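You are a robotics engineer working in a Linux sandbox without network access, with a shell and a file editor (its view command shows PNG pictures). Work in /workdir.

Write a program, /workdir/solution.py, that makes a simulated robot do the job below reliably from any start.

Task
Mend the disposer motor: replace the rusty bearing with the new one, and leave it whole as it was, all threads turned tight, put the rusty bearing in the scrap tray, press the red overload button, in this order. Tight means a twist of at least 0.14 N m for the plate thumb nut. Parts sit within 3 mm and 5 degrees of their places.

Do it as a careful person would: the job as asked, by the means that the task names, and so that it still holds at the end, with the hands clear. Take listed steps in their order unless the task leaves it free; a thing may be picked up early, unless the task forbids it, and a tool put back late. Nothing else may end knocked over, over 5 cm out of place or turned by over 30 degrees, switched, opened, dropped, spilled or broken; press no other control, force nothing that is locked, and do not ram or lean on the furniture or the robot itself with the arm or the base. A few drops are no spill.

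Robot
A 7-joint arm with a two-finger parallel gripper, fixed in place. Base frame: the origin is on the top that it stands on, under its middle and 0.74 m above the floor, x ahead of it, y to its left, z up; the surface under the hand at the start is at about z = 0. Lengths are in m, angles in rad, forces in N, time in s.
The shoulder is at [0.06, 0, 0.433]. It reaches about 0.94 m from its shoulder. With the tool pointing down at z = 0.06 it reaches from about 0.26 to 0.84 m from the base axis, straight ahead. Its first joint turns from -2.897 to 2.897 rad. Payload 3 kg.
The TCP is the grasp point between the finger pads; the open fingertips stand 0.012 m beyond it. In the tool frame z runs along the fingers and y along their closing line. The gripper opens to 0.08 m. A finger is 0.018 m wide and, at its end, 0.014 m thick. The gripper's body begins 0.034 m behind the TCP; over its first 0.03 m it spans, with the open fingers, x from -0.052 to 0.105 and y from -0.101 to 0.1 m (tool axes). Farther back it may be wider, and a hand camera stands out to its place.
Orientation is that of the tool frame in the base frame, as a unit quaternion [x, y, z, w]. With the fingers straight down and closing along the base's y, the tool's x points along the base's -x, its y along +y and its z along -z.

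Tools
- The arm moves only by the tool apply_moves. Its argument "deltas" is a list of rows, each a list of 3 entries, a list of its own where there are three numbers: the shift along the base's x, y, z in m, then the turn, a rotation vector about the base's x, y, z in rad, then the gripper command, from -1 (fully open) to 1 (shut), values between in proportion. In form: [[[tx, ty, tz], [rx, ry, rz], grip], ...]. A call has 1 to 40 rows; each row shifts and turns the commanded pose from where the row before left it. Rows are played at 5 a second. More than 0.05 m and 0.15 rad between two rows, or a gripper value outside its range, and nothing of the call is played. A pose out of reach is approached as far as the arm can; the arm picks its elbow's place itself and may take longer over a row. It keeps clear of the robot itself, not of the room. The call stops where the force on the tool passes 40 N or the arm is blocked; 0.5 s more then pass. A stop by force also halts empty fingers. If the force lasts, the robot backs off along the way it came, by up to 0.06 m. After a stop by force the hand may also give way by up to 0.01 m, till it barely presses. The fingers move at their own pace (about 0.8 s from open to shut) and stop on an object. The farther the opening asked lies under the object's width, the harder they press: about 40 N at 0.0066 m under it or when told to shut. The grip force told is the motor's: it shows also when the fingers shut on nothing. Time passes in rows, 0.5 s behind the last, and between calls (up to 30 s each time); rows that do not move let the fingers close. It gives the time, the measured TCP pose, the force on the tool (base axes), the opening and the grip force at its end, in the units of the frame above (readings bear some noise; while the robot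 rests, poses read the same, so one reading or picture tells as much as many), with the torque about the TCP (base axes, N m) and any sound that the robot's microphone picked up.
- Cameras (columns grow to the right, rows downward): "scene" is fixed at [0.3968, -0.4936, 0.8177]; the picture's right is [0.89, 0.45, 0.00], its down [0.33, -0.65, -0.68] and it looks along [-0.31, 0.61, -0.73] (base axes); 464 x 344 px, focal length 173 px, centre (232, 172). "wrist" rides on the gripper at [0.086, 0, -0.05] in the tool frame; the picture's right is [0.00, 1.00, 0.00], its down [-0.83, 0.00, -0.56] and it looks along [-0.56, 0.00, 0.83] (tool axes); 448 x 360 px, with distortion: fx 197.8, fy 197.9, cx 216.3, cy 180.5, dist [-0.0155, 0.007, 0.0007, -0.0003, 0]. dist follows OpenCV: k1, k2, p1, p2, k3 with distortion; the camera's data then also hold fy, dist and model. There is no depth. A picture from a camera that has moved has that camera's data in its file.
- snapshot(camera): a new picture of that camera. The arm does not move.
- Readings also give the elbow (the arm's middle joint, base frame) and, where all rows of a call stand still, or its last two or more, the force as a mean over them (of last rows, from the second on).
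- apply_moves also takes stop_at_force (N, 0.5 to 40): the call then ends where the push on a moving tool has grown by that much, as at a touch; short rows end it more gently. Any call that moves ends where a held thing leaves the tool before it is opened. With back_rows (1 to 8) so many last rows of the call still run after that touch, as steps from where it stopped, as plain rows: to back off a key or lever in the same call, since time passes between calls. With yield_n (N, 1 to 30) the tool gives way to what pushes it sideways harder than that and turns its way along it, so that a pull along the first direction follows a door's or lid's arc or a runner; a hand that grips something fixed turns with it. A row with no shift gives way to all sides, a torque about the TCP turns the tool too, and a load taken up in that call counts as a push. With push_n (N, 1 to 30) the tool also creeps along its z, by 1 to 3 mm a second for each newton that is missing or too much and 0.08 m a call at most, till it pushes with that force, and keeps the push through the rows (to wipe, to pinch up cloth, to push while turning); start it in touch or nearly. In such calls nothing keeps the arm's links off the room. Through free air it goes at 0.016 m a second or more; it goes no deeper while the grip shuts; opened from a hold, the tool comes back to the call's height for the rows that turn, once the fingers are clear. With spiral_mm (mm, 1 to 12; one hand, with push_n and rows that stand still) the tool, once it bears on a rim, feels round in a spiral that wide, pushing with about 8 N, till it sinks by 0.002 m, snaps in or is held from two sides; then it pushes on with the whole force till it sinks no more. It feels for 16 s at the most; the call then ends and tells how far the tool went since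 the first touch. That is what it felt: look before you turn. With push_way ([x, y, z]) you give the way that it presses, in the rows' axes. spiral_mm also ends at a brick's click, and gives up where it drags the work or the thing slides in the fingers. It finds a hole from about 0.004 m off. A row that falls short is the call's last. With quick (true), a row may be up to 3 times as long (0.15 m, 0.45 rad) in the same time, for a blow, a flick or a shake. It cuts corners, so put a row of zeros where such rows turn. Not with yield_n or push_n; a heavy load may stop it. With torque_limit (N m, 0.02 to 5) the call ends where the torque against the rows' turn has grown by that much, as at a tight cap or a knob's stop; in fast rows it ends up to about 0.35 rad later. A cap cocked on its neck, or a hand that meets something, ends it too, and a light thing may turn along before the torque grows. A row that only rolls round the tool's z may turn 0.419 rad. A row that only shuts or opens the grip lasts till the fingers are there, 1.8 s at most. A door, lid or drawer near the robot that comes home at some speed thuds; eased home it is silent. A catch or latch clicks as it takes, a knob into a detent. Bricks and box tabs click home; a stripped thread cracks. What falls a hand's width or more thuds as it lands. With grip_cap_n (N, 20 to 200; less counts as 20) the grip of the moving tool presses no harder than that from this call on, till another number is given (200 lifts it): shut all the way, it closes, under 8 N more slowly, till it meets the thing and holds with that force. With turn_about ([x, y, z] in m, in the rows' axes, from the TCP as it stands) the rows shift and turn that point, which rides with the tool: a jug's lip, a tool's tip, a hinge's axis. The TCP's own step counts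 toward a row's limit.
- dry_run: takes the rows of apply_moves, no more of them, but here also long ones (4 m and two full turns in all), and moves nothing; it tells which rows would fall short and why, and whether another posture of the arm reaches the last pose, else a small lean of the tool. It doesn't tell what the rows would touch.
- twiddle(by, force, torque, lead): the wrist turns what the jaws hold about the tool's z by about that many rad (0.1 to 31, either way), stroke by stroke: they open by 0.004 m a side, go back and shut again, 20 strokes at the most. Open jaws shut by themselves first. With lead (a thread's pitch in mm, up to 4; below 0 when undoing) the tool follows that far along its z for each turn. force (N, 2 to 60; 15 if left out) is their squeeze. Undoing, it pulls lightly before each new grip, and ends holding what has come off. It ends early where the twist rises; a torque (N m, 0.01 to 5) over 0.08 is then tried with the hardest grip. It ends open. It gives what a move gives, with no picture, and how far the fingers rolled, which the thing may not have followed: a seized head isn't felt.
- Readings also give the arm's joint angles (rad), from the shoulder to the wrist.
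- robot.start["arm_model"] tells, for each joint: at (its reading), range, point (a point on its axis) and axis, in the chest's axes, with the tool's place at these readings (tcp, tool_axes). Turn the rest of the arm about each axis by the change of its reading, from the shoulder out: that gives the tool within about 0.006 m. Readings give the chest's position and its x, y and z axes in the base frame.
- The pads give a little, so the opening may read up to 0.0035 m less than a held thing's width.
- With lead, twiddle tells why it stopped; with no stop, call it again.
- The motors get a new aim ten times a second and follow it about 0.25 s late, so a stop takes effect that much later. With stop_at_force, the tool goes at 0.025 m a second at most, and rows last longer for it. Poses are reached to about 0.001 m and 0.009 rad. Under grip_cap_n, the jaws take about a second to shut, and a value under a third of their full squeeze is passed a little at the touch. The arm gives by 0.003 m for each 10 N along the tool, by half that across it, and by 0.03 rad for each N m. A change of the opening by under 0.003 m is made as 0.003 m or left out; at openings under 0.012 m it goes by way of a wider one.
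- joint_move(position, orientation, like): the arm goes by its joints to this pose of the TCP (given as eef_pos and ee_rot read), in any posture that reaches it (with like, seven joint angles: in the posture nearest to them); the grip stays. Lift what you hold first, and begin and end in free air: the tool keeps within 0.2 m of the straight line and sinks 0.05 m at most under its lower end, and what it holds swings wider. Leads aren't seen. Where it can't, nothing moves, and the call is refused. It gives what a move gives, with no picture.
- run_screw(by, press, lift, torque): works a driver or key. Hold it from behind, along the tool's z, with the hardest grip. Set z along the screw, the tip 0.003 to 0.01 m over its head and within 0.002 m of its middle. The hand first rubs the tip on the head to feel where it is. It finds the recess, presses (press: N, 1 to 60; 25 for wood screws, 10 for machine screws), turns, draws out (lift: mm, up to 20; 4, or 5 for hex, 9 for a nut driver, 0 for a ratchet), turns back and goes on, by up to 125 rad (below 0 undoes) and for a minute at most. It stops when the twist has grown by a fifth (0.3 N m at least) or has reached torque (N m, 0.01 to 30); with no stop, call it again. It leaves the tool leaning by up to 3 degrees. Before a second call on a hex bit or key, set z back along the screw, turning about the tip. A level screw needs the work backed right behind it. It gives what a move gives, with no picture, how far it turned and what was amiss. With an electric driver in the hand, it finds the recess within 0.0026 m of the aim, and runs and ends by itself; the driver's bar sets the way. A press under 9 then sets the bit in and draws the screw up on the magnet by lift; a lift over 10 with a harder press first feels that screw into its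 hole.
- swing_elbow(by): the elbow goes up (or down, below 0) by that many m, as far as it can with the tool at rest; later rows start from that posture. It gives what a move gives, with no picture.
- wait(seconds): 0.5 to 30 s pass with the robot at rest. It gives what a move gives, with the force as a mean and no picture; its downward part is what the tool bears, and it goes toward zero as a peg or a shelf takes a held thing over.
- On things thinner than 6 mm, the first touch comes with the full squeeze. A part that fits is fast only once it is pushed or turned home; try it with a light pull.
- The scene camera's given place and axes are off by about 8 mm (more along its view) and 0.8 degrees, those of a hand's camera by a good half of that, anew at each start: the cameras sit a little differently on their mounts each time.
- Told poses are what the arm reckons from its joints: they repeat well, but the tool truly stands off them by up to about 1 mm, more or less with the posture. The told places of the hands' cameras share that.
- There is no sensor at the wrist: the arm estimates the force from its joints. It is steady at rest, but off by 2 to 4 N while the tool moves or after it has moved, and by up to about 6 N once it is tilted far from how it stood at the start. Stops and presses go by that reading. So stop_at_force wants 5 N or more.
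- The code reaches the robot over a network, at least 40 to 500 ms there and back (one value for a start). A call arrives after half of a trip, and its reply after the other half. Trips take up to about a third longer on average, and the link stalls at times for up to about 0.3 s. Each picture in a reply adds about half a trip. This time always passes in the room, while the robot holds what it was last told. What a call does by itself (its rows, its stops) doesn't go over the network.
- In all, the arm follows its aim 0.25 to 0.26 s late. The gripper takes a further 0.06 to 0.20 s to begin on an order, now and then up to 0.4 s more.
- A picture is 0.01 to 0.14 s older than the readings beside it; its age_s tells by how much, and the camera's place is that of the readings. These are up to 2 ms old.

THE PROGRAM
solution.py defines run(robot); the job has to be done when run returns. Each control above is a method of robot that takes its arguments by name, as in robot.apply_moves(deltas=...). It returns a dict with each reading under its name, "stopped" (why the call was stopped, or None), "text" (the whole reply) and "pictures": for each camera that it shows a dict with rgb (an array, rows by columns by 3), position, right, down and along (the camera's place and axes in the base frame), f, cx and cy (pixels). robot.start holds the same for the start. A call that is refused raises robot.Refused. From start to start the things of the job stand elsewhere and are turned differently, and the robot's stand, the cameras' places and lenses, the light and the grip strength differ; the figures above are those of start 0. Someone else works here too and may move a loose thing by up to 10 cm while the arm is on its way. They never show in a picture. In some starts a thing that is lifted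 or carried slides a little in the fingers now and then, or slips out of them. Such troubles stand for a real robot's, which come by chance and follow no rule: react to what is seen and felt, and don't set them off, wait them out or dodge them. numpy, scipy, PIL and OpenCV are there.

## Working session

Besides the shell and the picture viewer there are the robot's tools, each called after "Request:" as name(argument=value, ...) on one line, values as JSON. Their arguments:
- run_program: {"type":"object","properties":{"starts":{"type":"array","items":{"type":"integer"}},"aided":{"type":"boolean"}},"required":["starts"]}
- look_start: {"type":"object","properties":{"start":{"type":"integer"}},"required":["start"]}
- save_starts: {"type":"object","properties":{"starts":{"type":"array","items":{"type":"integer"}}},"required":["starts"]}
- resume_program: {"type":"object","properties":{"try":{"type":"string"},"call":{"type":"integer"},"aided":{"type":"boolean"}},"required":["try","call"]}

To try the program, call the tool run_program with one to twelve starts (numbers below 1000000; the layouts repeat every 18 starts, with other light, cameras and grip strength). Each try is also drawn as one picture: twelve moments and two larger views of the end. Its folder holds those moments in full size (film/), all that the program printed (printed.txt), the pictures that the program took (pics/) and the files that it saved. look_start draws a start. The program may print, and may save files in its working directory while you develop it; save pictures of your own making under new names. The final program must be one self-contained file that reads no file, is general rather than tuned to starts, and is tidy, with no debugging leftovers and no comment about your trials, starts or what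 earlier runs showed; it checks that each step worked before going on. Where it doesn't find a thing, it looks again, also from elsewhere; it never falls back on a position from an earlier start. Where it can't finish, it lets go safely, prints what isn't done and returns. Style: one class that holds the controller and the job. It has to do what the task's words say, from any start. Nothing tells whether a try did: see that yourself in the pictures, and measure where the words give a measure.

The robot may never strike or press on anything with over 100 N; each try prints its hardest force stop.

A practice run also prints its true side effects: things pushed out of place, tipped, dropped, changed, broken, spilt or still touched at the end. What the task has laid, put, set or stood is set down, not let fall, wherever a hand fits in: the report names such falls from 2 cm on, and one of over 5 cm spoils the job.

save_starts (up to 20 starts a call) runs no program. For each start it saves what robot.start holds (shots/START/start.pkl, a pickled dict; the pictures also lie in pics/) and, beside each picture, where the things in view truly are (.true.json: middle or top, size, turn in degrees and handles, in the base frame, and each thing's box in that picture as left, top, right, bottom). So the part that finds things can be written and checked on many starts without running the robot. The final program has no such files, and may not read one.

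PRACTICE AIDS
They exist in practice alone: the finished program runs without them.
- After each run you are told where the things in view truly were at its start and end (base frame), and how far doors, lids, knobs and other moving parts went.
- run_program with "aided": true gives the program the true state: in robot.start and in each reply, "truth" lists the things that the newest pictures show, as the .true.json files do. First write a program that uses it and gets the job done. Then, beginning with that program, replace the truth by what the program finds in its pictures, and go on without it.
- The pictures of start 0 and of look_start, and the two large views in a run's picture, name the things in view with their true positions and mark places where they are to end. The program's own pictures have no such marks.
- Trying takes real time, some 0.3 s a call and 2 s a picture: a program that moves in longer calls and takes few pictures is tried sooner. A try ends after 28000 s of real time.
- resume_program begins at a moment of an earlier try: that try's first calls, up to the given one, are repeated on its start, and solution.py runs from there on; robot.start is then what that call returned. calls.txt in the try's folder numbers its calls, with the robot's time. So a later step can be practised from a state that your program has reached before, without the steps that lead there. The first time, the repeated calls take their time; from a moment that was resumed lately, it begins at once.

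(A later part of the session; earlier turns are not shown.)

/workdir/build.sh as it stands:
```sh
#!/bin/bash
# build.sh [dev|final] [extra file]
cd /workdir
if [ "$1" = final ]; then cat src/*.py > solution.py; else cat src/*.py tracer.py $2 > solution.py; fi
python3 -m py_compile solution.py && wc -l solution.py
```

```bash
cd /workdir && cat src/20_vision.py src/30_find.py
```

```text
    # ------------------------------------------------------------------ pictures

    @staticmethod
    def develop(picture, gap=0.08):
        """A picture with its colour cast removed, as Lab and as hue and saturation."""
        rgb = picture["rgb"].astype(np.float32) / 255
        soft = cv2.GaussianBlur(rgb, (0, 0), 1.5)[::3, ::3].reshape(-1, 3)
        top = soft.max(1)
        grey = soft[(top > 0.15) & (top < 0.95) & (top - soft.min(1) < 0.3 * top)]
        if len(grey) > 200:
            rgb = rgb / np.median(grey / grey.mean(1, keepdims=True), axis=0).astype(np.float32)
        rgb = np.clip(rgb, 0, 1)
        hsv = cv2.cvtColor(cv2.GaussianBlur(rgb, (0, 0), 0.7), cv2.COLOR_RGB2HSV)
        return {
            "lab": cv2.GaussianBlur(cv2.cvtColor(rgb, cv2.COLOR_RGB2Lab), (0, 0), 0.6),
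            "hsv": hsv,
            "axes": Rotation.from_matrix(
                np.column_stack([picture[k] for k in ("right", "down", "along")])).as_matrix(),
            "origin": np.array(picture["position"], float),
            "focal": (picture["f"], picture.get("fy", picture["f"])),
            "centre": (picture["cx"], picture["cy"]),
            "dist": picture.get("dist", np.zeros(5)),
            "gap": gap,
        }

    def camera(self, view, mount=None):
        """The camera's true place and axes: the told ones with the mount's error taken out."""
        if view["gap"] is None:
            return view["origin"], view["axes"]
        mount = self.mount if mount is None else mount
        return (view["origin"] + view["axes"] @ mount[:3],
                view["axes"] @ Rotation.from_rotvec(mount[3:]).as_matrix())

    def project(self, view, points, mount=None):
        origin, axes = self.camera(view, mount)
        local = (np.asarray(points) - origin) @ axes
        depth = np.maximum(local[..., 2], 1e-4)
        x, y = np.clip(local[..., 0] / depth, -3, 3), np.clip(local[..., 1] / depth, -3, 3)
        k1, k2, p1, p2, k3 = view["dist"]
        rr = x * x + y * y
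        scale = 1 + rr * (k1 + rr * (k2 + rr * k3))
        u = x * scale + 2 * p1 * x * y + p2 * (rr + 2 * x * x)
        v = y * scale + 2 * p2 * x * y + p1 * (rr + 2 * y * y)
        return np.stack([u, v], -1) * view["focal"] + view["centre"]

    @staticmethod
    def in_sight(view, pixels):
        """Which pixels lie inside the picture and clear of the fingers."""
        rows, cols = view["lab"].shape[:2]
        u, v = pixels[..., 0], pixels[..., 1]
        seen = (u > 3) & (u < cols - 4) & (v > 3) & (v < rows - 4)
        if view["gap"] is not None:
            x = np.abs(u - view["centre"][0]) / view["focal"][0]
            y = (v - view["centre"][1]) / view["focal"][1]
            inner = 5 * view["gap"]
            fingers = (y > 0.28) & (x > inner - 0.07) & (x < inner + 0.24 + 1.3 * (y - 0.28))
            seen &= ~fingers & (y < 0.78)
        return seen

    @staticmethod
    def sample(image, pixels):
        """The image's values at these pixels, interpolated."""
        flat = pixels.reshape(-1, 2).astype(np.float32)
        count = len(flat)
        flat = np.resize(flat, (count // 1024 + 1, 1024, 2))
        values = cv2.remap(image, flat, None, cv2.INTER_LINEAR, borderMode=cv2.BORDER_REPLICATE)
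        return values.reshape(-1, *image.shape[2:])[:count].reshape(pixels.shape[:-1] + image.shape[2:])

    @staticmethod
    def tint(view, colour):
        """How well each pixel has the named colour, from 0 to 1."""
        hue, spread, least, most = COLOURS[colour]
        h, s, v = cv2.split(view["hsv"])
        off = np.abs((h - hue + 180) % 360 - 180)
        return (np.clip((spread - off) / 5 + 1, 0, 1) * np.clip(np.minimum(s - least, most - s) / 0.12 + 1, 0, 1)
                * np.clip(v / 0.05 - 1, 0, 1)).astype(np.float32)

    # ------------------------------------------------------------------ outlines

    @staticmethod
    def outline(shape):
        """Points along a shape's edges and the edges' directions, in the shape's frame."""
        points, tangents = [], []
        for x, y, z, radius in shape["circles"]:
            angle = np.linspace(0, 2 * np.pi, int(np.clip(radius * 3500, 28, 130)), endpoint=False)
            cos, sin = np.cos(angle), np.sin(angle)
            points.append(np.column_stack([x + radius * cos, y + radius * sin, z + 0 * cos]))
            tangents.append(np.column_stack([-sin, cos, 0 * cos]))
        for x0, x1, y0, y1, z in shape.get("boxes", ()):
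            corners = np.array([[x0, y0, z], [x1, y0, z], [x1, y1, z], [x0, y1, z]])
            for start, side in zip(corners, np.roll(corners, -1, 0) - corners):
                length = np.linalg.norm(side)
                share = np.linspace(0.07, 0.93, int(np.clip(length * 400, 8, 30)))
                points.append(start + share[:, None] * side)
                tangents.append(np.tile(side / length, (len(share), 1)))
        return np.vstack(points), np.vstack(tangents)

    @staticmethod
    def turn(pose):
        """The rotation of a pose [x, y, z, yaw, tilt about x, tilt about y]."""
        return (Rotation.from_rotvec([pose[4], pose[5], 0]) * Rotation.from_euler("z", pose[3])).as_matrix()

    def placed(self, pose, points):
        return np.asarray(points) @ self.turn(pose).T + pose[:3]

    def edges(self, view, shape, pose, mount=None, held=False):
        """The outline points that the view can show, with their pixels and the normals there."""
        points, tangents = self.outline(shape)
        eye = (self.camera(view, mount)[0] - pose[:3]) @ self.turn(pose)
        seen = np.ones(len(points), bool)
        slope = (eye - points)[:, :2] / np.maximum(eye[2] - points[:, 2:], 1e-4)
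        for x, y, low, high, radius in shape["solids"]:
            first = np.maximum(low - points[:, 2], 0.0003)
            last = high - points[:, 2]
            offset = points[:, :2] - (x, y)
            rise = np.clip(-(offset * slope).sum(1) / ((slope ** 2).sum(1) + 1e-9), first, last)
            seen &= (last < first) | (np.linalg.norm(offset + slope * rise[:, None], axis=1) > radius)
        pixels = self.project(view, self.placed(pose, points), mount)
        along = self.project(view, self.placed(pose, points + 1e-4 * tangents), mount) - pixels
        normals = along[:, ::-1] * (1, -1) / (np.linalg.norm(along, axis=1, keepdims=True) + 1e-12)
        if held:
            seen &= (np.abs(normals[:, 1]) > 0.45) | (np.hypot(*points[:, :2].T) < 0.4 * view["gap"])
        else:
            seen &= self.in_sight(view, pixels)
        return points[seen], pixels[seen], normals[seen]

    def contrast(self, view, pixels, normals, reach):
        """The colour step across each pixel along its normal, per pixel of distance."""
        step = self.sample(view["lab"], pixels + reach * normals) - self.sample(view["lab"], pixels - reach * normals)
        return np.linalg.norm(step, axis=-1) / (2 * reach)

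    def snap(self, view, shape, pose, spread, step, held=False):
        """The pose, shifted within the spread, at which the outline lies best on the picture's edges."""
        points, _, normals = self.edges(view, shape, pose, held=held)
        if len(points) < 12:
            return pose
        thin = slice(None, None, len(points) // 220 + 1)
        points, normals = self.placed(pose, points[thin]), normals[thin]
        ticks = [np.arange(-int(s / step), int(s / step) + 1) * step for s in spread]
        shifts = np.stack(np.meshgrid(*ticks), -1).reshape(-1, 3)
        if held:
            shifts = shifts @ view["tool"].T
        pixels = self.project(view, points + shifts[:, None])
        score = np.tanh(self.contrast(view, pixels, normals, 1.0) / 4).mean(1)
        return pose + np.r_[shifts[np.argmax(score)], 0, 0, 0]

    def measure(self, view, shape, pose, reach, mount=None, held=False):
        """For each outline point, the nearest clear edge of the picture along its normal."""
        points, pixels, normals = self.edges(view, shape, pose, mount, held)
        if not len(points):
            return points, pixels, normals, np.zeros(0)
        offsets = np.arange(-reach - 0.5, reach + 0.6, 0.5)
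        across = pixels[:, None] + offsets[:, None] * normals[:, None]
        steps = self.contrast(view, across, normals[:, None], 0.6)
        peak = (steps[:, 1:-1] >= steps[:, :-2]) & (steps[:, 1:-1] > steps[:, 2:])
        merit = peak * np.tanh(steps[:, 1:-1] / 8) * np.exp(-0.5 * (offsets[1:-1] / (0.6 * reach)) ** 2)
        index = np.arange(len(points))
        best = merit.argmax(1)
        before, top, after = (steps[index, best + k] for k in range(3))
        exact = offsets[best + 1] + 0.25 * np.clip((after - before) / (2 * top - before - after + 1e-6), -1, 1)
        weight = peak[index, best] * np.clip((top - 0.8) / 2.5, 0, 1)
        return points, pixels + exact[:, None] * normals, normals, weight

    def fit(self, views, shape, pose, slack, reaches=(3, 2, 1.5, 1.5), mount_slack=np.zeros(6), held=False):
        """Fits a shape's pose, and the camera's mount if that has slack, to the edges in the views.

        Returns the pose, the mount and the share of the outline that lies on an edge.
        """
        start = np.r_[pose, self.mount]
        slack = np.r_[slack, mount_slack]
        basis = np.eye(12)
        if held:
            tool = views[0]["tool"]
            basis[:3, :3], basis[4:6, 4:6] = tool, tool[:2, :2]
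        basis = (basis * slack)[:, slack > 0]
        unknown = np.zeros(basis.shape[1])
        share = 0.0
        for reach in reaches:
            state = start + basis @ unknown
            found = [self.measure(view, shape, state[:6], reach, state[6:], held) for view in views]
            weight = np.concatenate([f[3] for f in found])
            if len(weight) < 12:
                return pose, self.mount, 0.0

            def misses(values):
                trial = start + basis @ values
                return np.concatenate([
                    ((self.project(view, self.placed(trial[:6], f[0]), trial[6:]) - f[1]) * f[2]).sum(1)
                    for view, f in zip(views, found)])

            miss = misses(unknown)
            slopes = np.column_stack([(misses(unknown + 0.01 * e) - miss) / 0.01 for e in np.eye(len(unknown))])
            for _ in range(6):
                firm = weight / (1 + (miss / (0.22 * reach)) ** 2) / EDGE_NOISE ** 2
                change = -np.linalg.solve(slopes.T @ (firm[:, None] * slopes) + np.eye(len(unknown)),
                                          slopes.T @ (firm * miss) + unknown)
                unknown, miss = unknown + change, miss + slopes @ change
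            share = float(np.mean(weight * (np.abs(miss) < 0.7)))
        state = start + basis @ unknown
        return state[:6], state[6:], share

    # ------------------------------------------------------------------ finding things

    def plan_view(self, view, centre, half, z, cell):
        """The pixels of a level square grid round the centre, and the grid's points."""
        ticks = np.arange(-int(half / cell), int(half / cell) + 1) * cell
        x, y = np.meshgrid(centre[0] + ticks, centre[1] + ticks)
        points = np.stack([x, y, np.full_like(x, z)], -1)
        return self.project(view, points).astype(np.float32), points

    def round_places(self, view, shape, centre, radius, floor, count):
        """The places where the shape's top circles fit the picture's edges best."""
        circles = [c for c in shape["circles"] if c[:2] == (0, 0)]
        z = circles[0][2]
        radii = [c[3] for c in circles if abs(c[2] - z) < 0.0015]
        origin = self.camera(view)[0]
        cell = max(radius / 170, 0.8 * (origin[2] - floor - z) / view["focal"][0], max(radii) / 40)
        pixels, points = self.plan_view(view, centre, radius + max(radii), floor + z, cell)
        lab = cv2.GaussianBlur(self.sample(view["lab"], pixels), (0, 0), 0.8)
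        gy, gx = np.gradient(lab, axis=(0, 1))
        norm = self.in_sight(view, pixels) / ((gx * gx + gy * gy).sum(-1) + 1.5 ** 2)
        ticks = np.arange(-int(max(radii) / cell) - 3, int(max(radii) / cell) + 4)
        x, y = np.meshgrid(ticks, ticks)
        ring = sum(np.exp(-0.5 * (np.hypot(x, y) - r / cell) ** 2) for r in radii)
        angle = 2 * np.arctan2(y, x)
        score = sum(cv2.filter2D((field * norm).astype(np.float32), -1, ring * wave / ring.sum(),
                                 borderType=cv2.BORDER_CONSTANT)
                    for field, wave in (((gx * gx - gy * gy).sum(-1), np.cos(angle)),
                                        (2 * (gx * gy).sum(-1), np.sin(angle))))
        if not shape.get("keyed"):
            spot = shape["spots"][0]
            band = np.exp(-0.5 * (np.hypot(x, y) - spot[3] / cell) ** 2)
            tint = self.sample(self.tint(view, spot[4]), pixels)
            score *= 0.5 + cv2.filter2D(tint, -1, band / band.sum())
        score[np.linalg.norm(points[..., :2] - centre[:2], axis=-1) > radius] = 0
        peaks = np.argwhere((score == cv2.dilate(score, np.ones((9, 9)))) & (score > 0.04))
        peaks = sorted(peaks, key=lambda p: -score[tuple(p)])[:count]
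        return [points[tuple(p)][:2] for p in peaks]

    def colour_match(self, view, shape, poses):
        """How well the shape's coloured spots are matched at each pose."""
        x, y, z, radius, colour = shape["spots"][0]
        angle = np.linspace(0, 2 * np.pi, 24, endpoint=False)
        ring = np.column_stack([x + radius * np.cos(angle), y + radius * np.sin(angle), z + 0 * angle])
        pixels = self.project(view, [self.placed(pose, ring) for pose in poses])
        return self.sample(self.tint(view, colour), pixels).mean(1)

    def evenness(self, view, shape, pose):
        """How much of the colour on a round part's top depends on nothing but the distance from its axis."""
        *_, z, radius = shape["circles"][0]
        angle = np.linspace(0, 2 * np.pi, 24, endpoint=False)
        radii = np.linspace(0.1, 1.0, 12)[:, None] * radius
        points = np.stack([radii * np.cos(angle), radii * np.sin(angle), z + 0 * radii * angle], -1)
        lab = self.sample(view["lab"], self.project(view, self.placed(pose, points)))
        return float(lab.mean(1).var(0).sum() / (lab.reshape(-1, 3).var(0).sum() + 1.0))

    def behind_motor(self, view, points):
        """Which of the points on the bench the motor hides from the camera."""
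        origin = self.camera(view)[0]
        hidden = False
        for z in np.linspace(0, MOTOR_HEIGHT, 10):
            ray = points[..., :2] + (origin[:2] - points[..., :2]) * z / origin[2]
            hidden = hidden | (np.linalg.norm(ray - self.motor[:2], axis=-1) < MOTOR_RADIUS + 0.01)
        return hidden & (points[..., 2] < 0.1) & (origin[2] > MOTOR_HEIGHT)

    def best_turn(self, view, shape, pose):
        """The pose turned so that the shape's off-centre marks lie on the picture's."""
        points, tangents = self.outline(dict(shape, circles=[c for c in shape["circles"] if c[:2] != (0, 0)]))
        poses = [np.r_[pose[:3], yaw, 0, 0] for yaw in np.arange(-np.pi, np.pi, 0.035)]
< truncated lines 270-274 >
...iew, shape, poses)))]

    def sightings(self, view, shape, centre, radius, floor=0.0, count=4):
        """Poses of the shape near the centre in a view, each with its quality, the best first."""
        keyed = shape.get("keyed", False)
        rough = 0.003 if self.calibrated and view["gap"] is not None else 0.012
        found = []
        for place in self.round_places(view, shape, centre, radius, floor, count):
            pose = np.r_[place, floor, 0, 0, 0]
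            if keyed:
                pose = self.best_turn(view, shape, pose)
                pose = self.snap(view, shape, pose, (rough, rough, rough), rough / 3)
            pose, _, share = self.fit([view], shape, pose, [0.004, 0.004, rough, 0.05 * keyed, 0, 0])
            match = self.colour_match(view, shape, [pose])[0]
            shown = self.in_sight(view, self.project(view, self.placed(pose, self.outline(shape)[0]))).mean()
            if share > 0.35 and match > 0.25 and shown > 0.55 and (keyed or not self.behind_motor(view, pose[:3])):
                evenness = 1.0 if keyed else self.evenness(view, shape, pose)
                found.append((share * min(1.0, match + 0.6) * min(1.0, evenness + 0.35), pose))
        return sorted(found, key=lambda item: -item[0])

    def agreed_sighting(self, views, name, centre, radius):
        """The summed quality and the pose of the sighting on the bench that the views agree on best."""
        seen = [(quality, pose) for view in views
                for quality, pose in self.sightings(view, PARTS[name], centre, radius, count=10)
                if all(np.linalg.norm((pose[:3] - place)[:2]) > 0.012 for _, place in self.known_parts())]
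        votes = [(sum(quality for quality, other in seen if np.linalg.norm((other - pose)[:2]) < 0.007), pose)
                 for _, pose in sorted(seen, key=lambda sighting: -sighting[0])]
        return max(votes, key=lambda vote: vote[0], default=(0, np.zeros(6)))

    def motor_shape(self):
        """The motor with the parts that are on it now."""
        shape = {key: list(value) if isinstance(value, list) else value for key, value in HOUSING.items()}
        shape["boxes"] = list(HOUSING["boxes"])
        if "plate" not in self.fitted:
            shape["circles"] += OPEN_TOP
            return shape
        for seat in ("plate", "near stud", "far stud"):
            if seat in self.fitted:
                part, (x, _, z) = PARTS[self.fitted[seat]], SEATS[seat]
                shape["circles"] += [(c[0] + x, c[1], c[2] + z, c[3]) for c in part["circles"]]
                shape["boxes"] += [(*b[:4], b[4] + z) for b in part.get("boxes", ())]
                shape["solids"] += [(s[0] + x, s[1], s[2] + z, s[3] + z, s[4]) for s in part["solids"]]
        return shape

    def seat(self, name):
        return self.placed(self.motor, SEATS[name])

    def find_motor(self):
        """Finds the motor in the first pictures, else by looking all round, and goes over it."""
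        pictures = self.robot.start["pictures"]

        def views():
            yield self.develop(pictures["wrist"], self.state["finger_gap"])
            yield self.develop(pictures["scene"], None)
            for height, lean in ((0.4, 0.0), (0.36, 0.3)):
                self.go(self.at_height(height))
                for turn in (0.0, 1.5, 3.0, -1.5):
                    if self.glide(np.r_[self.aim[:3], self.polar(self.aim)[1] + turn, lean]):
                        yield self.look()

        shape = self.motor_shape()
        for view in views():
            for _, pose in self.sightings(view, shape, SHOULDER, 0.72, count=6)[:2]:
                if self.polar(pose)[0] < 0.3:
                    continue
                self.motor = pose
                self.go(self.at_height(min(self.aim[2], 0.4)))
                above = self.look_down(pose[:2] - 0.04 * self.heading(self.polar(pose)[1]))
                seen = self.sightings(above, shape, pose, 0.15)
                if seen and seen[0][0] > 0.5:
                    self.motor = seen[0][1] * (1, 1, 0, 1, 0, 0)
                    self.mount[2] += seen[0][1][2]
                    return above
        raise RuntimeError("the motor was not found")

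    def calibrate(self):
        """Finds how the hand camera truly sits, from views of the motor with the hand turned and shifted."""
        shape = self.motor_shape()
        marks, rough_mount = self.outline(shape)[0][::10], self.mount
        for _ in range(3):
            angle = self.polar(self.motor)[1]
            views, pixels = [], []
            for turn, side, z in ((-1.4, 0.045, 0.25), (-0.3, -0.045, 0.23), (0.8, 0.0, 0.215),
                                  (1.9, 0.045, 0.23), (3.0, -0.045, 0.25)):
                place = self.motor[:2] + side * self.heading(angle + np.pi / 2)
                self.travel([*place, z, angle + turn, 0])
                view = self.look()
                seen = self.sightings(view, shape, self.motor, 0.13, count=2)
                if seen:
                    pose = self.fit([view], shape, seen[0][1], [0.005, 0.005, 0.005, 0.03, 0.02, 0.02])[0]
                    views.append(view)
                    pixels.append(self.project(view, self.placed(pose, marks)))
                    self.motor = pose * (1, 1, 0, 1, 0, 0)
            if len(views) < 4:
                continue

            def misses(values):
                points = self.placed(np.r_[values[:2], 0, values[2], 0, 0], marks)
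                return np.concatenate([(self.project(view, points, values[3:]) - seen).ravel()
                                       for view, seen in zip(views, pixels)] + [values[3:] / 0.005])

            guess = least_squares(misses, np.r_[self.motor[[0, 1, 3]], np.zeros(6)], loss="cauchy", x_scale=0.01).x
            self.mount = guess[3:]
            pose, self.mount, share = self.fit(
                views, shape, np.r_[guess[:2], 0, guess[2], 0, 0], [0.005, 0.005, 0, 0.03, 0.002, 0.002],
                mount_slack=np.repeat([0.005, 0.01], 3))
            if share > 0.55:
                self.motor, self.calibrated = pose * (1, 1, 0, 1, 0, 0), True
                return
            self.mount = rough_mount
        raise RuntimeError("the hand camera could not be calibrated on the motor")

    def check_motor(self, view):
        """Measures the motor's place again; tells whether it still stands where it stood."""
        shape = self.motor_shape()
        pose, _, share = self.fit([view], shape, self.motor, [0.002, 0.002, 0.0005, 0.01, 0, 0], (4, 2.5, 1.5, 1.5))
        if share > 0.45:
            self.motor = pose * (1, 1, 0, 1, 0, 0)
            return True
        for height in (None, 0.33, 0.4):
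            if height:
                view = self.look_down(self.motor, height)
            seen = self.sightings(view, shape, self.motor, 0.2)
            if seen and seen[0][0] > 0.4:
                self.motor = seen[0][1] * (1, 1, 0, 1, 0, 0)
                return False
        raise RuntimeError("the motor is not where it stood and was not found again")

    def find_tray(self, views, colour, centre, radius):
        """Notes where the tray of this colour stands, from the view that shows it best; tells whether any does."""
        cell, boxes = 0.002, []
        for view in views:
            pixels, points = self.plan_view(view, centre, radius + 0.09, TRAY_RIMS[colour] - 0.004, cell)
            mask = (self.sample(self.tint(view, colour), pixels) > 0.5) & self.in_sight(view, pixels)
            mask = cv2.morphologyEx(mask.astype(np.uint8), cv2.MORPH_OPEN, np.ones((3, 3)))
            for contour in cv2.findContours(mask, cv2.RETR_EXTERNAL, cv2.CHAIN_APPROX_SIMPLE)[0]:
                box = cv2.minAreaRect(contour)
                misfit = np.abs(np.sort(box[1]) * cell - TRAY_SIZE).max()
                if misfit < 0.025 and cv2.contourArea(contour) * cell ** 2 > 0.007:
                    boxes.append((misfit, points[0, 0, :2] + cv2.boxPoints(box) * cell))
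        if boxes:
            corners = min(boxes, key=lambda pair: pair[0])[1]
            self.trays[colour] = {"middle": corners.mean(0), "sides": corners[[1, 3]] - corners[0],
                                  "rim": np.linspace(corners, np.roll(corners, 1, 0), 20).reshape(-1, 2)}
        return bool(boxes)

    def map_bench(self, views):
        """Maps how far each place on the bench is from its edge and from the things on it."""
        cell = 0.004
        plain, covered, slopes = 0, 0, []
        for view in views:
            pixels, points = self.plan_view(view, self.motor, 0.56, 0.0, cell)
            origin = self.camera(view)[0]
            seen = self.in_sight(view, pixels) & (np.linalg.norm(points - origin, axis=-1) < 0.75)
            seen &= ~self.behind_motor(view, points)
            lab = self.sample(view["lab"], pixels)
            odd = (np.hypot(lab[..., 1], lab[..., 2]) > 9) | (lab[..., 0] < 0.45 * np.median(lab[seen][:, 0]))
            gy, gx = np.gradient(cv2.GaussianBlur(lab[..., 0], (0, 0), 1.0))
            even = cv2.erode((seen & ~odd).astype(np.uint8), np.ones((9, 9))) > 0
            slopes.append(np.column_stack([points[even][:, :2], gx[even], gy[even]]))
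            plain = plain | (seen & ~odd)
            covered = covered | (seen & odd)
        points = points[..., :2]
        covered = cv2.morphologyEx(covered.astype(np.uint8), cv2.MORPH_OPEN, np.ones((2, 2)))
        on_bench = [self.motor[:2]] + [item["pose"][:2] for item in self.lying]
        on_bench += [tray["middle"] for tray in self.trays.values()]
        inside = walled = np.full(covered.shape, np.inf)
        for normal, offset in self.bench_edges(np.vstack(slopes), np.array(on_bench + [np.zeros(2)])):
            inside = np.minimum(inside, offset - points @ normal)
            if normal @ self.robot.start["pictures"]["scene"]["position"][:2] < offset:
                walled = np.minimum(walled, offset - points @ normal)
        unknown = cv2.morphologyEx(covered, cv2.MORPH_OPEN, np.ones((4, 4))) * (inside > 0)
        for place, size in zip(on_bench, (0.16, 0.11, 0.11)):
            unknown[np.linalg.norm(points - place, axis=-1) < size] = 0
        covered = cv2.morphologyEx(covered, cv2.MORPH_CLOSE, cv2.getStructuringElement(cv2.MORPH_ELLIPSE, (17, 17)))
        room, elbow_room = (cv2.distanceTransform(free.astype(np.uint8), cv2.DIST_L2, 5) * cell
                            for free in ((plain > 0) & (covered == 0), unknown == 0))
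        kept = np.s_[::2, ::2]
        self.bench = {"points": points[kept].reshape(-1, 2), "room": room[kept].ravel(),
                      "elbow room": elbow_room[kept].ravel(), "inside": inside[kept].ravel(),
                      "head room": np.minimum(elbow_room, walled)[kept].ravel()}

    @staticmethod
    def bench_edges(slopes, on_bench):
        """Long, sharp, straight lines that leave the given places well on one side."""
        best = []
        for angle in np.radians(np.arange(0, 360, 0.5)):
            normal = np.array([np.cos(angle), np.sin(angle)])
            least = (on_bench @ normal).max() + 0.1
            bins = np.round((slopes[:, :2] @ normal - least) / 0.004).astype(int) + 6
            kept = (bins >= 0) & (bins < 130)
            total = np.bincount(bins[kept], np.tanh(slopes[kept, 2:] @ normal / 0.8), 130)
            score = np.abs(total[4:-4] - (total[:-8] + total[8:]) / 2)
            best.append((score.max(), normal, least + (score.argmax() - 2) * 0.004))
        edges = []
        for score, normal, offset in sorted(best, key=lambda line: -line[0]):
            if score > 100 and all(normal @ other < 0.7 for other, _ in edges):
                edges.append((normal, offset))
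        return edges

    def head_room(self, point):
        """How far the point is from unknown things, and from the bench's edges that may have a wall behind them."""
        if not self.bench:
            return 0.0
        return self.bench["head room"][np.linalg.norm(self.bench["points"] - point[:2], axis=1).argmin()]

    def free_spots(self, name):
        """Places on the bench for a part, the best first: near the motor, in easy reach, clear of everything."""
        points = self.bench["points"]
        half = MOTOR_RADIUS if name == "plate" else 0.025
        reach = np.linalg.norm(points - SHOULDER, axis=1)
        away = np.linalg.norm(points - self.motor[:2], axis=1)
        sideways = np.abs((points - self.motor[:2]) @ self.heading(self.polar(self.motor)[1] + np.pi / 2))
        room = np.minimum(self.bench["room"], self.bench["inside"] - 0.005) - half
        cost = (np.abs(away - 0.215) + 0.3 * np.abs(reach - 0.5) + 3 * np.maximum(0.34 - reach, 0)
                - 0.7 * np.minimum(self.bench["inside"] - half, 0.07)
                - np.minimum(self.bench["elbow room"], 0.2) - 2 * np.minimum(sideways, 0.14))
        taken = [(item["pose"][:2], item["name"]) for item in self.lying]
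        if name != "plate":
            if self.fitted.get("plate") and "new bearing" not in self.fitted.values():
                taken += [(spot, "plate") for spot in self.free_spots("plate")[:1]]
            cost += sum(0.4 * np.linalg.norm(points - place, axis=1) for place, other in taken if other == "plate")
        for place, other in taken:
            size = MOTOR_RADIUS if other == "plate" else 0.025
            room = np.minimum(room, np.linalg.norm(points - place, axis=1) - size - half)
        usable = (room > 0.006) & (reach > 0.3) & (reach < 0.72) & (away > 0.19) & (self.bench["elbow room"] > 0.11)
        spots = []
        for spot in points[usable][np.argsort((cost - 3 * np.minimum(room, 0.02))[usable])]:
            if len(spots) < 6 and all(np.linalg.norm(spot - other) > 0.04 for other in spots):
                yaws = self.wrist_yaws(spot, np.arange(0, 6.28, 0.4))
                if any(self.clearance(np.r_[spot, PARTS[name]["grasp"], yaw, 0]) > 0.02 for yaw in yaws):
                    spots.append(spot)
        return spots

    def survey(self):
        """Finds the motor, the scrap tray, the new bearing and room to lay parts down."""
        views = [self.find_motor()]
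        outward = self.heading(self.polar(self.motor)[1])
        views.append(self.look_down(self.motor[:2] + 0.14 * outward))
        views.append(self.look_down(self.motor[:2] - 0.24 * outward))
        self.calibrate()
        self.find_tray(views, "red", self.motor, 0.5)
        self.lying = []
        spare = self.note_lying("new bearing", np.r_[self.motor[:2] - 0.24 * outward, 0, 0, 0, 0], lost=True)
        quality, pose = self.agreed_sighting(views, "new bearing", self.motor, 0.42)
        if quality > 0.5:
            spare["pose"] = pose
        else:
            self.search(spare)
        spare["pose"][2], spare["lost"] = TRAY_FLOOR, False
        self.map_bench(views)
        if not self.free_spots("plate"):
            raise RuntimeError("there is no room on the bench for the plate")
```

```bash
cd /workdir && ./build.sh final && awk 'length>120{print FILENAME": "FNR}' solution.py; python3 - <<'EOF'
import ast,re
s=open('/workdir/solution.py').read()
t=ast.parse(s)
names=[n.name for n in ast.walk(t) if isinstance(n,ast.FunctionDef)]
for n in t.body:
    if isinstance(n,ast.Assign):
        for x in ast.walk(n.targets[0]):
            if isinstance(x,ast.Name): names.append(x.id)
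for n in names:
    if len(re.findall(r'\b%s\b'%n,s))<2: print('unused',n)
EOF
python3 -m pyflakes solution.py 2>&1 | head; rm -rf src_v48; cp -r src src_v48
```

```text
1786 solution.py
unused __init__
python3.13: No module named pyflakes
```

Request:
run_program(starts=[112,113,114,115,116,117,118,119,120,121,122,123])

```text
start 112: the program ran to its end; ended at 1055 s after 628 calls; force stops 0; side effects: none; picture: runs/048_start112/film.png
truly, at the start (base frame, m): jammed disposer motor middle [0.183, 0.42, 0.083], turned 59.0 degrees; new bearing middle [-0.057, 0.262, 0.01], turned 17.0 degrees; motor end plate middle [0.183, 0.42, 0.16], turned 59.0 degrees; plate thumb nut middle [0.219, 0.479, 0.16], turned 59.0 degrees; jam scrap top [0.348, 0.56, 0.004], turned 64.0 degrees; red overload button middle [0.243, 0.419, 0.153], slid to -0.0 (shut 0.0, open 0.004)
truly, at the end (base frame, m): jammed disposer motor middle [0.183, 0.42, 0.083], turned 59.0 degrees; motor end plate middle [0.183, 0.42, 0.16], turned 59.0 degrees; plate thumb nut middle [0.148, 0.361, 0.16], turned 24.0 degrees; plate thumb nut middle [0.219, 0.479, 0.16], turned -49.0 degrees; rusty bearing middle [0.348, 0.561, 0.01], turned -5.0 degrees; jam scrap top [0.348, 0.56, 0.004], turned 64.0 degrees; red overload button middle [0.243, 0.419, 0.153], slid to -0.0 (shut 0.0, open 0.004); scrap tray middle [0.348, 0.56, 0.011], turned 64.0 degrees
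truly, parts that move: red overload button slides from 0 (shut) to 4 (open) mm: -0 at the start, -0 to 4 on the way, -0 at the end
The motor is mended, the rusty bearing is scrapped and the button is pressed.

start 113: the program ran to its end; ended at 1111 s after 603 calls; force stops 0; side effects: none; picture: runs/048_start113/film.png
truly, at the start (base frame, m): jammed disposer motor middle [0.251, 0.47, 0.083], turned 54.0 degrees; new bearing middle [0.061, 0.25, 0.01], turned 56.0 degrees; motor end plate middle [0.251, 0.47, 0.16], turned 54.0 degrees; plate thumb nut middle [0.211, 0.414, 0.16], turned 54.0 degrees; plate thumb nut middle [0.292, 0.526, 0.16], turned 54.0 degrees; jam scrap top [0.419, 0.623, 0.004], turned 36.0 degrees; red overload button middle [0.311, 0.464, 0.153], slid to -0.0 (shut 0.0, open 0.004)
truly, at the end (base frame, m): jammed disposer motor middle [0.252, 0.471, 0.083], turned 54.0 degrees; motor end plate middle [0.252, 0.472, 0.16], turned 54.0 degrees; plate thumb nut middle [0.211, 0.416, 0.16], turned -33.0 degrees; plate thumb nut middle [0.293, 0.527, 0.16], turned -52.0 degrees; rusty bearing middle [0.42, 0.623, 0.01], turned -11.0 degrees; jam scrap top [0.419, 0.623, 0.004], turned 36.0 degrees; red overload button middle [0.312, 0.464, 0.153], slid to -0.0 (shut 0.0, open 0.004); scrap tray middle [0.419, 0.623, 0.011], turned 36.0 degrees; disposer motor leaflet middle [0.192, 0.833, 0.133], turned 45.0 degrees
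truly, parts that move: red overload button slides from 0 (shut) to 4 (open) mm: -0 at the start, -0 to 4 on the way, -0 at the end
The motor is mended, the rusty bearing is scrapped and the button is pressed.

start 114: the program ran to its end; ended at 85 s after 70 calls; force stops 0; side effects: none; picture: runs/048_start114/film.png
truly, at the start (base frame, m): jammed disposer motor middle [0.174, 0.466, 0.083], turned -14.0 degrees; new bearing middle [0.044, 0.246, 0.01], turned 24.0 degrees; motor end plate middle [0.174, 0.466, 0.16], turned -14.0 degrees; plate thumb nut middle [0.107, 0.482, 0.16], turned -14.0 degrees; plate thumb nut middle [0.242, 0.45, 0.16], turned -14.0 degrees; jam scrap top [0.364, 0.692, 0.004], turned 55.0 degrees
truly, at the end (base frame, m): jammed disposer motor middle [0.174, 0.466, 0.083], turned -14.0 degrees; new bearing middle [0.044, 0.246, 0.01], turned 24.0 degrees; motor end plate middle [0.174, 0.466, 0.16], turned -14.0 degrees; plate thumb nut middle [0.107, 0.482, 0.16], turned -14.0 degrees; plate thumb nut middle [0.242, 0.45, 0.16], turned -14.0 degrees; jam scrap top [0.364, 0.692, 0.004], turned 55.0 degrees; red overload button middle [0.191, 0.408, 0.153], slid to -0.0 (shut 0.0, open 0.004); blue work t-shirt middle [-0.089, 0.586, 0.04], its own corners (two of the hem, then the upper outer ends) [[-0.013, 0.496, 0.002], [-0.11, 0.58, 0.002], [0.056, 0.588, 0.002], [-0.087, 0.484, 0.001]], the middle of its top edge [-0.166, 0.697, 0.005], 13% lying open; spare bearing tray middle [0.044, 0.246, 0.006], turned 24.0 degrees
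truly, parts that move: red overload button slides from 0 (shut) to 4 (open) mm: -0 at the start, -0 to -0 on the way, -0 at the end
Stopped because the arm was stopped on its way: out of reach. Not done: find the motor and the trays; take off the near nut; take off the far nut; take off the plate; take off the collar; take off the rusty bearing; fit the new bearing; fit the collar; fit the plate; fit the near nut; fit the far nut; put the rusty bearing in the scrap tray; press the overload button

start 115: the program ran to its end; ended at 1073 s after 630 calls; force stops 0; side effects: none; picture: runs/048_start115/film.png
truly, at the start (base frame, m): jammed disposer motor middle [0.505, 0.115, 0.083], turned -5.0 degrees; new bearing middle [0.284, 0.132, 0.01], turned -34.0 degrees; motor end plate middle [0.505, 0.115, 0.16], turned -5.0 degrees; plate thumb nut middle [0.436, 0.12, 0.16], turned -5.0 degrees; plate thumb nut middle [0.574, 0.109, 0.16], turned -5.0 degrees; jam scrap top [0.779, 0.049, 0.004], turned 31.0 degrees; red overload button middle [0.531, 0.06, 0.153], slid to -0.0 (shut 0.0, open 0.004)
truly, at the end (base frame, m): jammed disposer motor middle [0.505, 0.114, 0.083], turned -5.0 degrees; motor end plate middle [0.506, 0.114, 0.16], turned -5.0 degrees; plate thumb nut middle [0.437, 0.12, 0.16], turned -52.0 degrees; plate thumb nut middle [0.574, 0.108, 0.16], turned 85.0 degrees; rusty bearing middle [0.78, 0.049, 0.01], turned -65.0 degrees; jam scrap top [0.779, 0.049, 0.004], turned 31.0 degrees; red overload button middle [0.531, 0.06, 0.153], slid to -0.0 (shut 0.0, open 0.004); scrap tray middle [0.779, 0.049, 0.011], turned 31.0 degrees; spare bearing tray middle [0.284, 0.132, 0.006], turned -34.0 degrees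; disposer motor leaflet middle [0.757, 0.336, 0.133], turned 0.0 degrees; blue work t-shirt middle [0.402, 0.377, 0.04], its own corners (two of the hem, then the upper outer ends) [[0.392, 0.26, 0.002], [0.383, 0.388, 0.002], [0.506, 0.276, 0.002], [0.331, 0.304, 0.001]], the middle of its top edge [0.426, 0.51, 0.005], 13% lying open
truly, parts that move: red overload button slides from 0 (shut) to 4 (open) mm: -0 at the start, -0 to 3.8 on the way, -0 at the end
The motor is mended, the rusty bearing is scrapped and the button is pressed.

start 116: the program ran to its end; ended at 1121 s after 594 calls; force stops 0; side effects: none; picture: runs/048_start116/film.png
truly, at the start (base frame, m): jammed disposer motor middle [0.523, 0.099, 0.083], turned -55.0 degrees; new bearing middle [0.239, 0.109, 0.01], turned -17.0 degrees; motor end plate middle [0.523, 0.099, 0.16], turned -55.0 degrees; plate thumb nut middle [0.483, 0.155, 0.16], turned -55.0 degrees; plate thumb nut middle [0.563, 0.043, 0.16], turned -55.0 degrees; jam scrap top [0.753, 0.209, 0.004], turned 5.0 degrees
truly, at the end (base frame, m): jammed disposer motor middle [0.523, 0.098, 0.083], turned -55.0 degrees; motor end plate middle [0.523, 0.097, 0.16], turned -55.0 degrees; plate thumb nut middle [0.483, 0.154, 0.16], turned 169.0 degrees; plate thumb nut middle [0.563, 0.042, 0.16], turned 138.0 degrees; rusty bearing middle [0.753, 0.209, 0.01], turned -51.0 degrees; jam scrap top [0.753, 0.209, 0.004], turned 5.0 degrees; red overload button middle [0.498, 0.044, 0.153], slid to -0.0 (shut 0.0, open 0.004); spare bearing tray middle [0.239, 0.109, 0.006], turned -17.0 degrees
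truly, parts that move: red overload button slides from 0 (shut) to 4 (open) mm: -0 at the start, -0 to 4 on the way, -0 at the end
The motor is mended, the rusty bearing is scrapped and the button is pressed.

start 117: the program ran to its end; ended at 1062 s after 589 calls; force stops 0; side effects: none; picture: runs/048_start117/film.png
truly, at the start (base frame, m): jammed disposer motor middle [0.411, -0.142, 0.083], turned -64.0 degrees; new bearing middle [0.3, 0.056, 0.01], turned -16.0 degrees; motor end plate middle [0.411, -0.142, 0.16], turned -64.0 degrees; plate thumb nut middle [0.381, -0.08, 0.16], turned -64.0 degrees; plate thumb nut middle [0.442, -0.203, 0.16], turned -64.0 degrees; jam scrap top [0.627, -0.295, 0.004], turned -14.0 degrees; red overload button middle [0.378, -0.191, 0.153], slid to -0.0 (shut 0.0, open 0.004)
truly, at the end (base frame, m): jammed disposer motor middle [0.409, -0.142, 0.083], turned -64.0 degrees; motor end plate middle [0.408, -0.141, 0.16], turned -63.0 degrees; plate thumb nut middle [0.378, -0.08, 0.16], turned 6.0 degrees; plate thumb nut middle [0.44, -0.204, 0.16], turned -159.0 degrees; rusty bearing middle [0.627, -0.295, 0.01], turned -98.0 degrees; jam scrap top [0.627, -0.295, 0.004], turned -14.0 degrees; red overload button middle [0.376, -0.192, 0.153], slid to -0.0 (shut 0.0, open 0.004); spare bearing tray middle [0.3, 0.056, 0.006], turned -16.0 degrees; scrap tray middle [0.627, -0.295, 0.011], turned -14.0 degrees
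truly, parts that move: red overload button slides from 0 (shut) to 4 (open) mm: -0 at the start, -0 to 4 on the way, -0 at the end
The motor is mended, the rusty bearing is scrapped and the button is pressed.

start 118: the program ran to its end; ended at 1041 s after 623 calls; force stops 0; side effects: none; picture: runs/048_start118/film.png
truly, at the start (base frame, m): jammed disposer motor middle [0.399, 0.15, 0.083], turned -6.0 degrees; new bearing middle [0.204, 0.156, 0.01], turned -4.0 degrees; motor end plate middle [0.399, 0.15, 0.16], turned -6.0 degrees; plate thumb nut middle [0.467, 0.143, 0.16], turned -6.0 degrees; jam scrap top [0.629, 0.212, 0.004], turned -47.0 degrees; red overload button middle [0.423, 0.095, 0.153], slid to -0.0 (shut 0.0, open 0.004)
truly, at the end (base frame, m): jammed disposer motor middle [0.399, 0.15, 0.083], turned -6.0 degrees; motor end plate middle [0.4, 0.151, 0.16], turned -6.0 degrees; plate thumb nut middle [0.331, 0.158, 0.16], turned -127.0 degrees; plate thumb nut middle [0.468, 0.143, 0.16], turned -110.0 degrees; rusty bearing middle [0.63, 0.211, 0.01], turned -45.0 degrees; jam scrap top [0.629, 0.212, 0.004], turned -47.0 degrees; red overload button middle [0.423, 0.095, 0.153], slid to -0.0 (shut 0.0, open 0.004); spare bearing tray middle [0.204, 0.156, 0.006], turned -4.0 degrees; scrap tray middle [0.629, 0.212, 0.011], turned -47.0 degrees; blue work t-shirt middle [0.352, 0.427, 0.04], its own corners (two of the hem, then the upper outer ends) [[0.342, 0.31, 0.002], [0.333, 0.438, 0.002], [0.456, 0.326, 0.002], [0.281, 0.354, 0.001]], the middle of its top edge [0.376, 0.56, 0.005], 13% lying open
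truly, parts that move: red overload button slides from 0 (shut) to 4 (open) mm: -0 at the start, -0 to 4 on the way, -0 at the end
The motor is mended, the rusty bearing is scrapped and the button is pressed.

start 119: the program ran to its end; ended at 1194 s after 649 calls; force stops 0; side effects: none; picture: runs/048_start119/film.png
truly, at the start (base frame, m): jammed disposer motor middle [0.276, 0.47, 0.083], turned 65.0 degrees; new bearing middle [-0.009, 0.279, 0.01], turned 51.0 degrees; motor end plate middle [0.276, 0.47, 0.16], turned 65.0 degrees; plate thumb nut middle [0.246, 0.408, 0.16], turned 65.0 degrees; plate thumb nut middle [0.306, 0.532, 0.16], turned 65.0 degrees; jam scrap top [0.432, 0.621, 0.004], turned 45.0 degrees; red overload button middle [0.336, 0.475, 0.153], slid to -0.0 (shut 0.0, open 0.004)
truly, at the end (base frame, m): jammed disposer motor middle [0.276, 0.47, 0.083], turned 64.0 degrees; motor end plate middle [0.277, 0.47, 0.16], turned 64.0 degrees; plate thumb nut middle [0.246, 0.408, 0.16], turned -35.0 degrees; plate thumb nut middle [0.307, 0.532, 0.16], turned -38.0 degrees; rusty bearing middle [0.431, 0.621, 0.01], turned 1.0 degrees; jam scrap top [0.432, 0.621, 0.004], turned 45.0 degrees; red overload button middle [0.336, 0.474, 0.153], slid to -0.0 (shut 0.0, open 0.004); scrap tray middle [0.432, 0.621, 0.011], turned 45.0 degrees
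truly, parts that move: red overload button slides from 0 (shut) to 4 (open) mm: -0 at the start, -0 to 4 on the way, -0 at the end
The motor is mended, the rusty bearing is scrapped and the button is pressed.

start 120: the program ran to its end; ended at 1149 s after 647 calls; force stops 0; side effects: none; picture: runs/048_start120/film.png
truly, at the start (base frame, m): jammed disposer motor middle [0.493, 0.15, 0.083], turned -37.0 degrees; new bearing middle [0.204, 0.082, 0.01], turned -17.0 degrees; motor end plate middle [0.493, 0.15, 0.16], turned -37.0 degrees; plate thumb nut middle [0.438, 0.192, 0.16], turned -37.0 degrees; plate thumb nut middle [0.548, 0.109, 0.16], turned -37.0 degrees; jam scrap top [0.77, 0.131, 0.004], turned 36.0 degrees; red overload button middle [0.486, 0.091, 0.153], slid to -0.0 (shut 0.0, open 0.004); grinding chamber leaflet middle [0.565, 0.529, 0.813], turned 0.0 degrees
truly, at the end (base frame, m): jammed disposer motor middle [0.492, 0.15, 0.083], turned -37.0 degrees; motor end plate middle [0.492, 0.151, 0.16], turned -37.0 degrees; plate thumb nut middle [0.437, 0.192, 0.16], turned -159.0 degrees; plate thumb nut middle [0.547, 0.108, 0.16], turned 15.0 degrees; rusty bearing middle [0.77, 0.13, 0.01], turned -57.0 degrees; jam scrap top [0.77, 0.131, 0.004], turned 36.0 degrees; red overload button middle [0.485, 0.09, 0.153], slid to -0.0 (shut 0.0, open 0.004); spare bearing tray middle [0.204, 0.082, 0.006], turned -17.0 degrees; scrap tray middle [0.77, 0.131, 0.011], turned 36.0 degrees
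truly, parts that move: red overload button slides from 0 (shut) to 4 (open) mm: -0 at the start, -0 to 4 on the way, -0 at the end
The motor is mended, the rusty bearing is scrapped and the button is pressed.

start 121: the program ran to its end; ended at 1238 s after 629 calls; force stops 0; side effects: none; picture: runs/048_start121/film.png
truly, at the start (base frame, m): jammed disposer motor middle [0.407, 0.145, 0.083], turned 2.0 degrees; new bearing middle [0.198, 0.175, 0.01], turned 3.0 degrees; motor end plate middle [0.407, 0.145, 0.16], turned 2.0 degrees; plate thumb nut middle [0.338, 0.143, 0.16], turned 2.0 degrees; plate thumb nut middle [0.476, 0.148, 0.16], turned 2.0 degrees; jam scrap top [0.65, 0.169, 0.004], turned 8.0 degrees; red overload button middle [0.438, 0.095, 0.153], slid to -0.0 (shut 0.0, open 0.004); blue work t-shirt middle [0.252, 0.477, 0.04], its own corners (two of the hem, then the upper outer ends) [[0.242, 0.36, 0.002], [0.233, 0.488, 0.002], [0.356, 0.376, 0.002], [0.181, 0.404, 0.001]], the middle of its top edge [0.276, 0.61, 0.005], 13% lying open
truly, at the end (base frame, m): jammed disposer motor middle [0.407, 0.144, 0.083], turned 2.0 degrees; motor end plate middle [0.406, 0.144, 0.16], turned 2.0 degrees; plate thumb nut middle [0.338, 0.142, 0.16], turned -83.0 degrees; plate thumb nut middle [0.476, 0.147, 0.16], turned -82.0 degrees; rusty bearing middle [0.651, 0.169, 0.01], turned -52.0 degrees; jam scrap top [0.65, 0.169, 0.004], turned 8.0 degrees; red overload button middle [0.438, 0.093, 0.153], slid to -0.0 (shut 0.0, open 0.004); scrap tray middle [0.65, 0.169, 0.011], turned 8.0 degrees; spare bearing tray middle [0.198, 0.175, 0.006], turned 3.0 degrees
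truly, parts that move: red overload button slides from 0 (shut) to 4 (open) mm: -0 at the start, -0 to 4 on the way, -0 at the end
The motor is mended, the rusty bearing is scrapped and the button is pressed.

start 122: the program ran to its end; ended at 1312 s after 676 calls; force stops 0; side effects: none; picture: runs/048_start122/film.png
truly, at the start (base frame, m): jammed disposer motor middle [0.516, 0.197, 0.083], turned 19.0 degrees; new bearing middle [0.191, 0.181, 0.01], turned 28.0 degrees; motor end plate middle [0.516, 0.197, 0.16], turned 19.0 degrees; plate thumb nut middle [0.451, 0.174, 0.16], turned 19.0 degrees; plate thumb nut middle [0.582, 0.22, 0.16], turned 19.0 degrees; jam scrap top [0.774, 0.2, 0.004], turned -38.0 degrees; red overload button middle [0.562, 0.158, 0.153], slid to -0.0 (shut 0.0, open 0.004)
truly, at the end (base frame, m): jammed disposer motor middle [0.516, 0.197, 0.083], turned 19.0 degrees; motor end plate middle [0.517, 0.197, 0.16], turned 19.0 degrees; plate thumb nut middle [0.451, 0.174, 0.16], turned -30.0 degrees; plate thumb nut middle [0.582, 0.219, 0.16], turned 116.0 degrees; rusty bearing middle [0.775, 0.199, 0.01], turned -58.0 degrees; jam scrap top [0.774, 0.2, 0.004], turned -38.0 degrees; red overload button middle [0.562, 0.158, 0.153], slid to -0.0 (shut 0.0, open 0.004); scrap tray middle [0.774, 0.2, 0.011], turned -38.0 degrees; disposer motor leaflet middle [0.742, 0.468, 0.133], turned 1.0 degrees
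truly, parts that move: red overload button slides from 0 (shut) to 4 (open) mm: -0 at the start, -0 to 4 on the way, -0 at the end
The motor is mended, the rusty bearing is scrapped and the button is pressed.

start 123: the program ran to its end; ended at 1076 s after 636 calls; force stops 0; side effects: none; picture: runs/048_start123/film.png
truly, at the start (base frame, m): jammed disposer motor middle [0.563, 0.109, 0.083], turned 44.0 degrees; new bearing middle [0.299, 0.119, 0.01], turned 27.0 degrees; motor end plate middle [0.563, 0.109, 0.16], turned 44.0 degrees; plate thumb nut middle [0.514, 0.061, 0.16], turned 44.0 degrees; plate thumb nut middle [0.613, 0.157, 0.16], turned 44.0 degrees; jam scrap top [0.793, 0.153, 0.004], turned 19.0 degrees; red overload button middle [0.621, 0.092, 0.153], slid to -0.0 (shut 0.0, open 0.004)
truly, at the end (base frame, m): jammed disposer motor middle [0.564, 0.109, 0.083], turned 44.0 degrees; motor end plate middle [0.564, 0.109, 0.16], turned 44.0 degrees; plate thumb nut middle [0.514, 0.061, 0.16], turned -4.0 degrees; plate thumb nut middle [0.613, 0.157, 0.16], turned -130.0 degrees; rusty bearing middle [0.794, 0.153, 0.01], turned 123.0 degrees; jam scrap top [0.793, 0.153, 0.004], turned 19.0 degrees; red overload button middle [0.622, 0.092, 0.153], slid to -0.0 (shut 0.0, open 0.004); scrap tray middle [0.793, 0.153, 0.011], turned 19.0 degrees; disposer motor leaflet middle [0.789, 0.379, 0.133], turned -2.0 degrees
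truly, parts that move: red overload button slides from 0 (shut) to 4 (open) mm: -0 at the start, -0 to 4 on the way, -0 at the end
The motor is mended, the rusty bearing is scrapped and the button is pressed.
```

```bash
cd /workdir; cut -c1-260 runs/048_start114/calls.txt | head -80; ls runs/048_start114/pics
```

```text
1 2.4 s apply_moves
2 6.3 s apply_moves
3 6.4 s snapshot
4 10.0 s apply_moves
5 10.1 s snapshot
6 13.8 s apply_moves
7 13.9 s snapshot
8 15.6 s apply_moves
9 18.4 s apply_moves
10 18.6 s snapshot
11 22.9 s apply_moves
12 23.7 s apply_moves
13 25.9 s apply_moves
14 26.8 s apply_moves
15 27.8 s apply_moves
16 28.6 s apply_moves
17 29.5 s apply_moves
18 30.3 s apply_moves
19 32.2 s apply_moves
20 33.1 s apply_moves
21 33.9 s apply_moves
22 34.8 s apply_moves
23 35.6 s apply_moves
24 36.5 s apply_moves
25 38.4 s apply_moves
26 39.2 s apply_moves
27 40.0 s apply_moves
28 40.9 s apply_moves
29 41.7 s apply_moves
30 42.5 s apply_moves
31 44.9 s apply_moves
32 45.7 s apply_moves
33 46.5 s apply_moves
34 47.4 s apply_moves
35 48.2 s apply_moves
36 49.1 s apply_moves
37 51.2 s apply_moves
38 52.0 s apply_moves
39 52.9 s apply_moves
40 53.7 s apply_moves
41 54.5 s apply_moves
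42 55.4 s apply_moves
43 57.6 s apply_moves
44 58.4 s apply_moves
45 59.3 s apply_moves
46 60.1 s apply_moves
47 60.9 s apply_moves
48 61.8 s apply_moves
49 64.0 s apply_moves
50 64.8 s apply_moves
51 65.6 s apply_moves
52 66.5 s apply_moves
53 67.3 s apply_moves
54 68.1 s apply_moves
55 69.3 s apply_moves
56 70.2 s apply_moves
57 71.4 s apply_moves
58 72.3 s apply_moves
59 73.5 s apply_moves
60 74.3 s apply_moves
61 75.6 s apply_moves
62 76.4 s apply_moves
63 77.7 s apply_moves
64 78.5 s apply_moves
65 79.7 s apply_moves
66 80.6 s apply_moves
67 81.8 s apply_moves
68 82.7 s apply_moves
69 83.9 s apply_moves
70 84.7 s apply_moves
000_scene.json
000_scene.png
000_wrist.json
000_wrist.png
004_wrist.json
004_wrist.png
006_wrist.json
006_wrist.png
009_wrist.json
009_wrist.png
012_wrist.json
012_wrist.png
```

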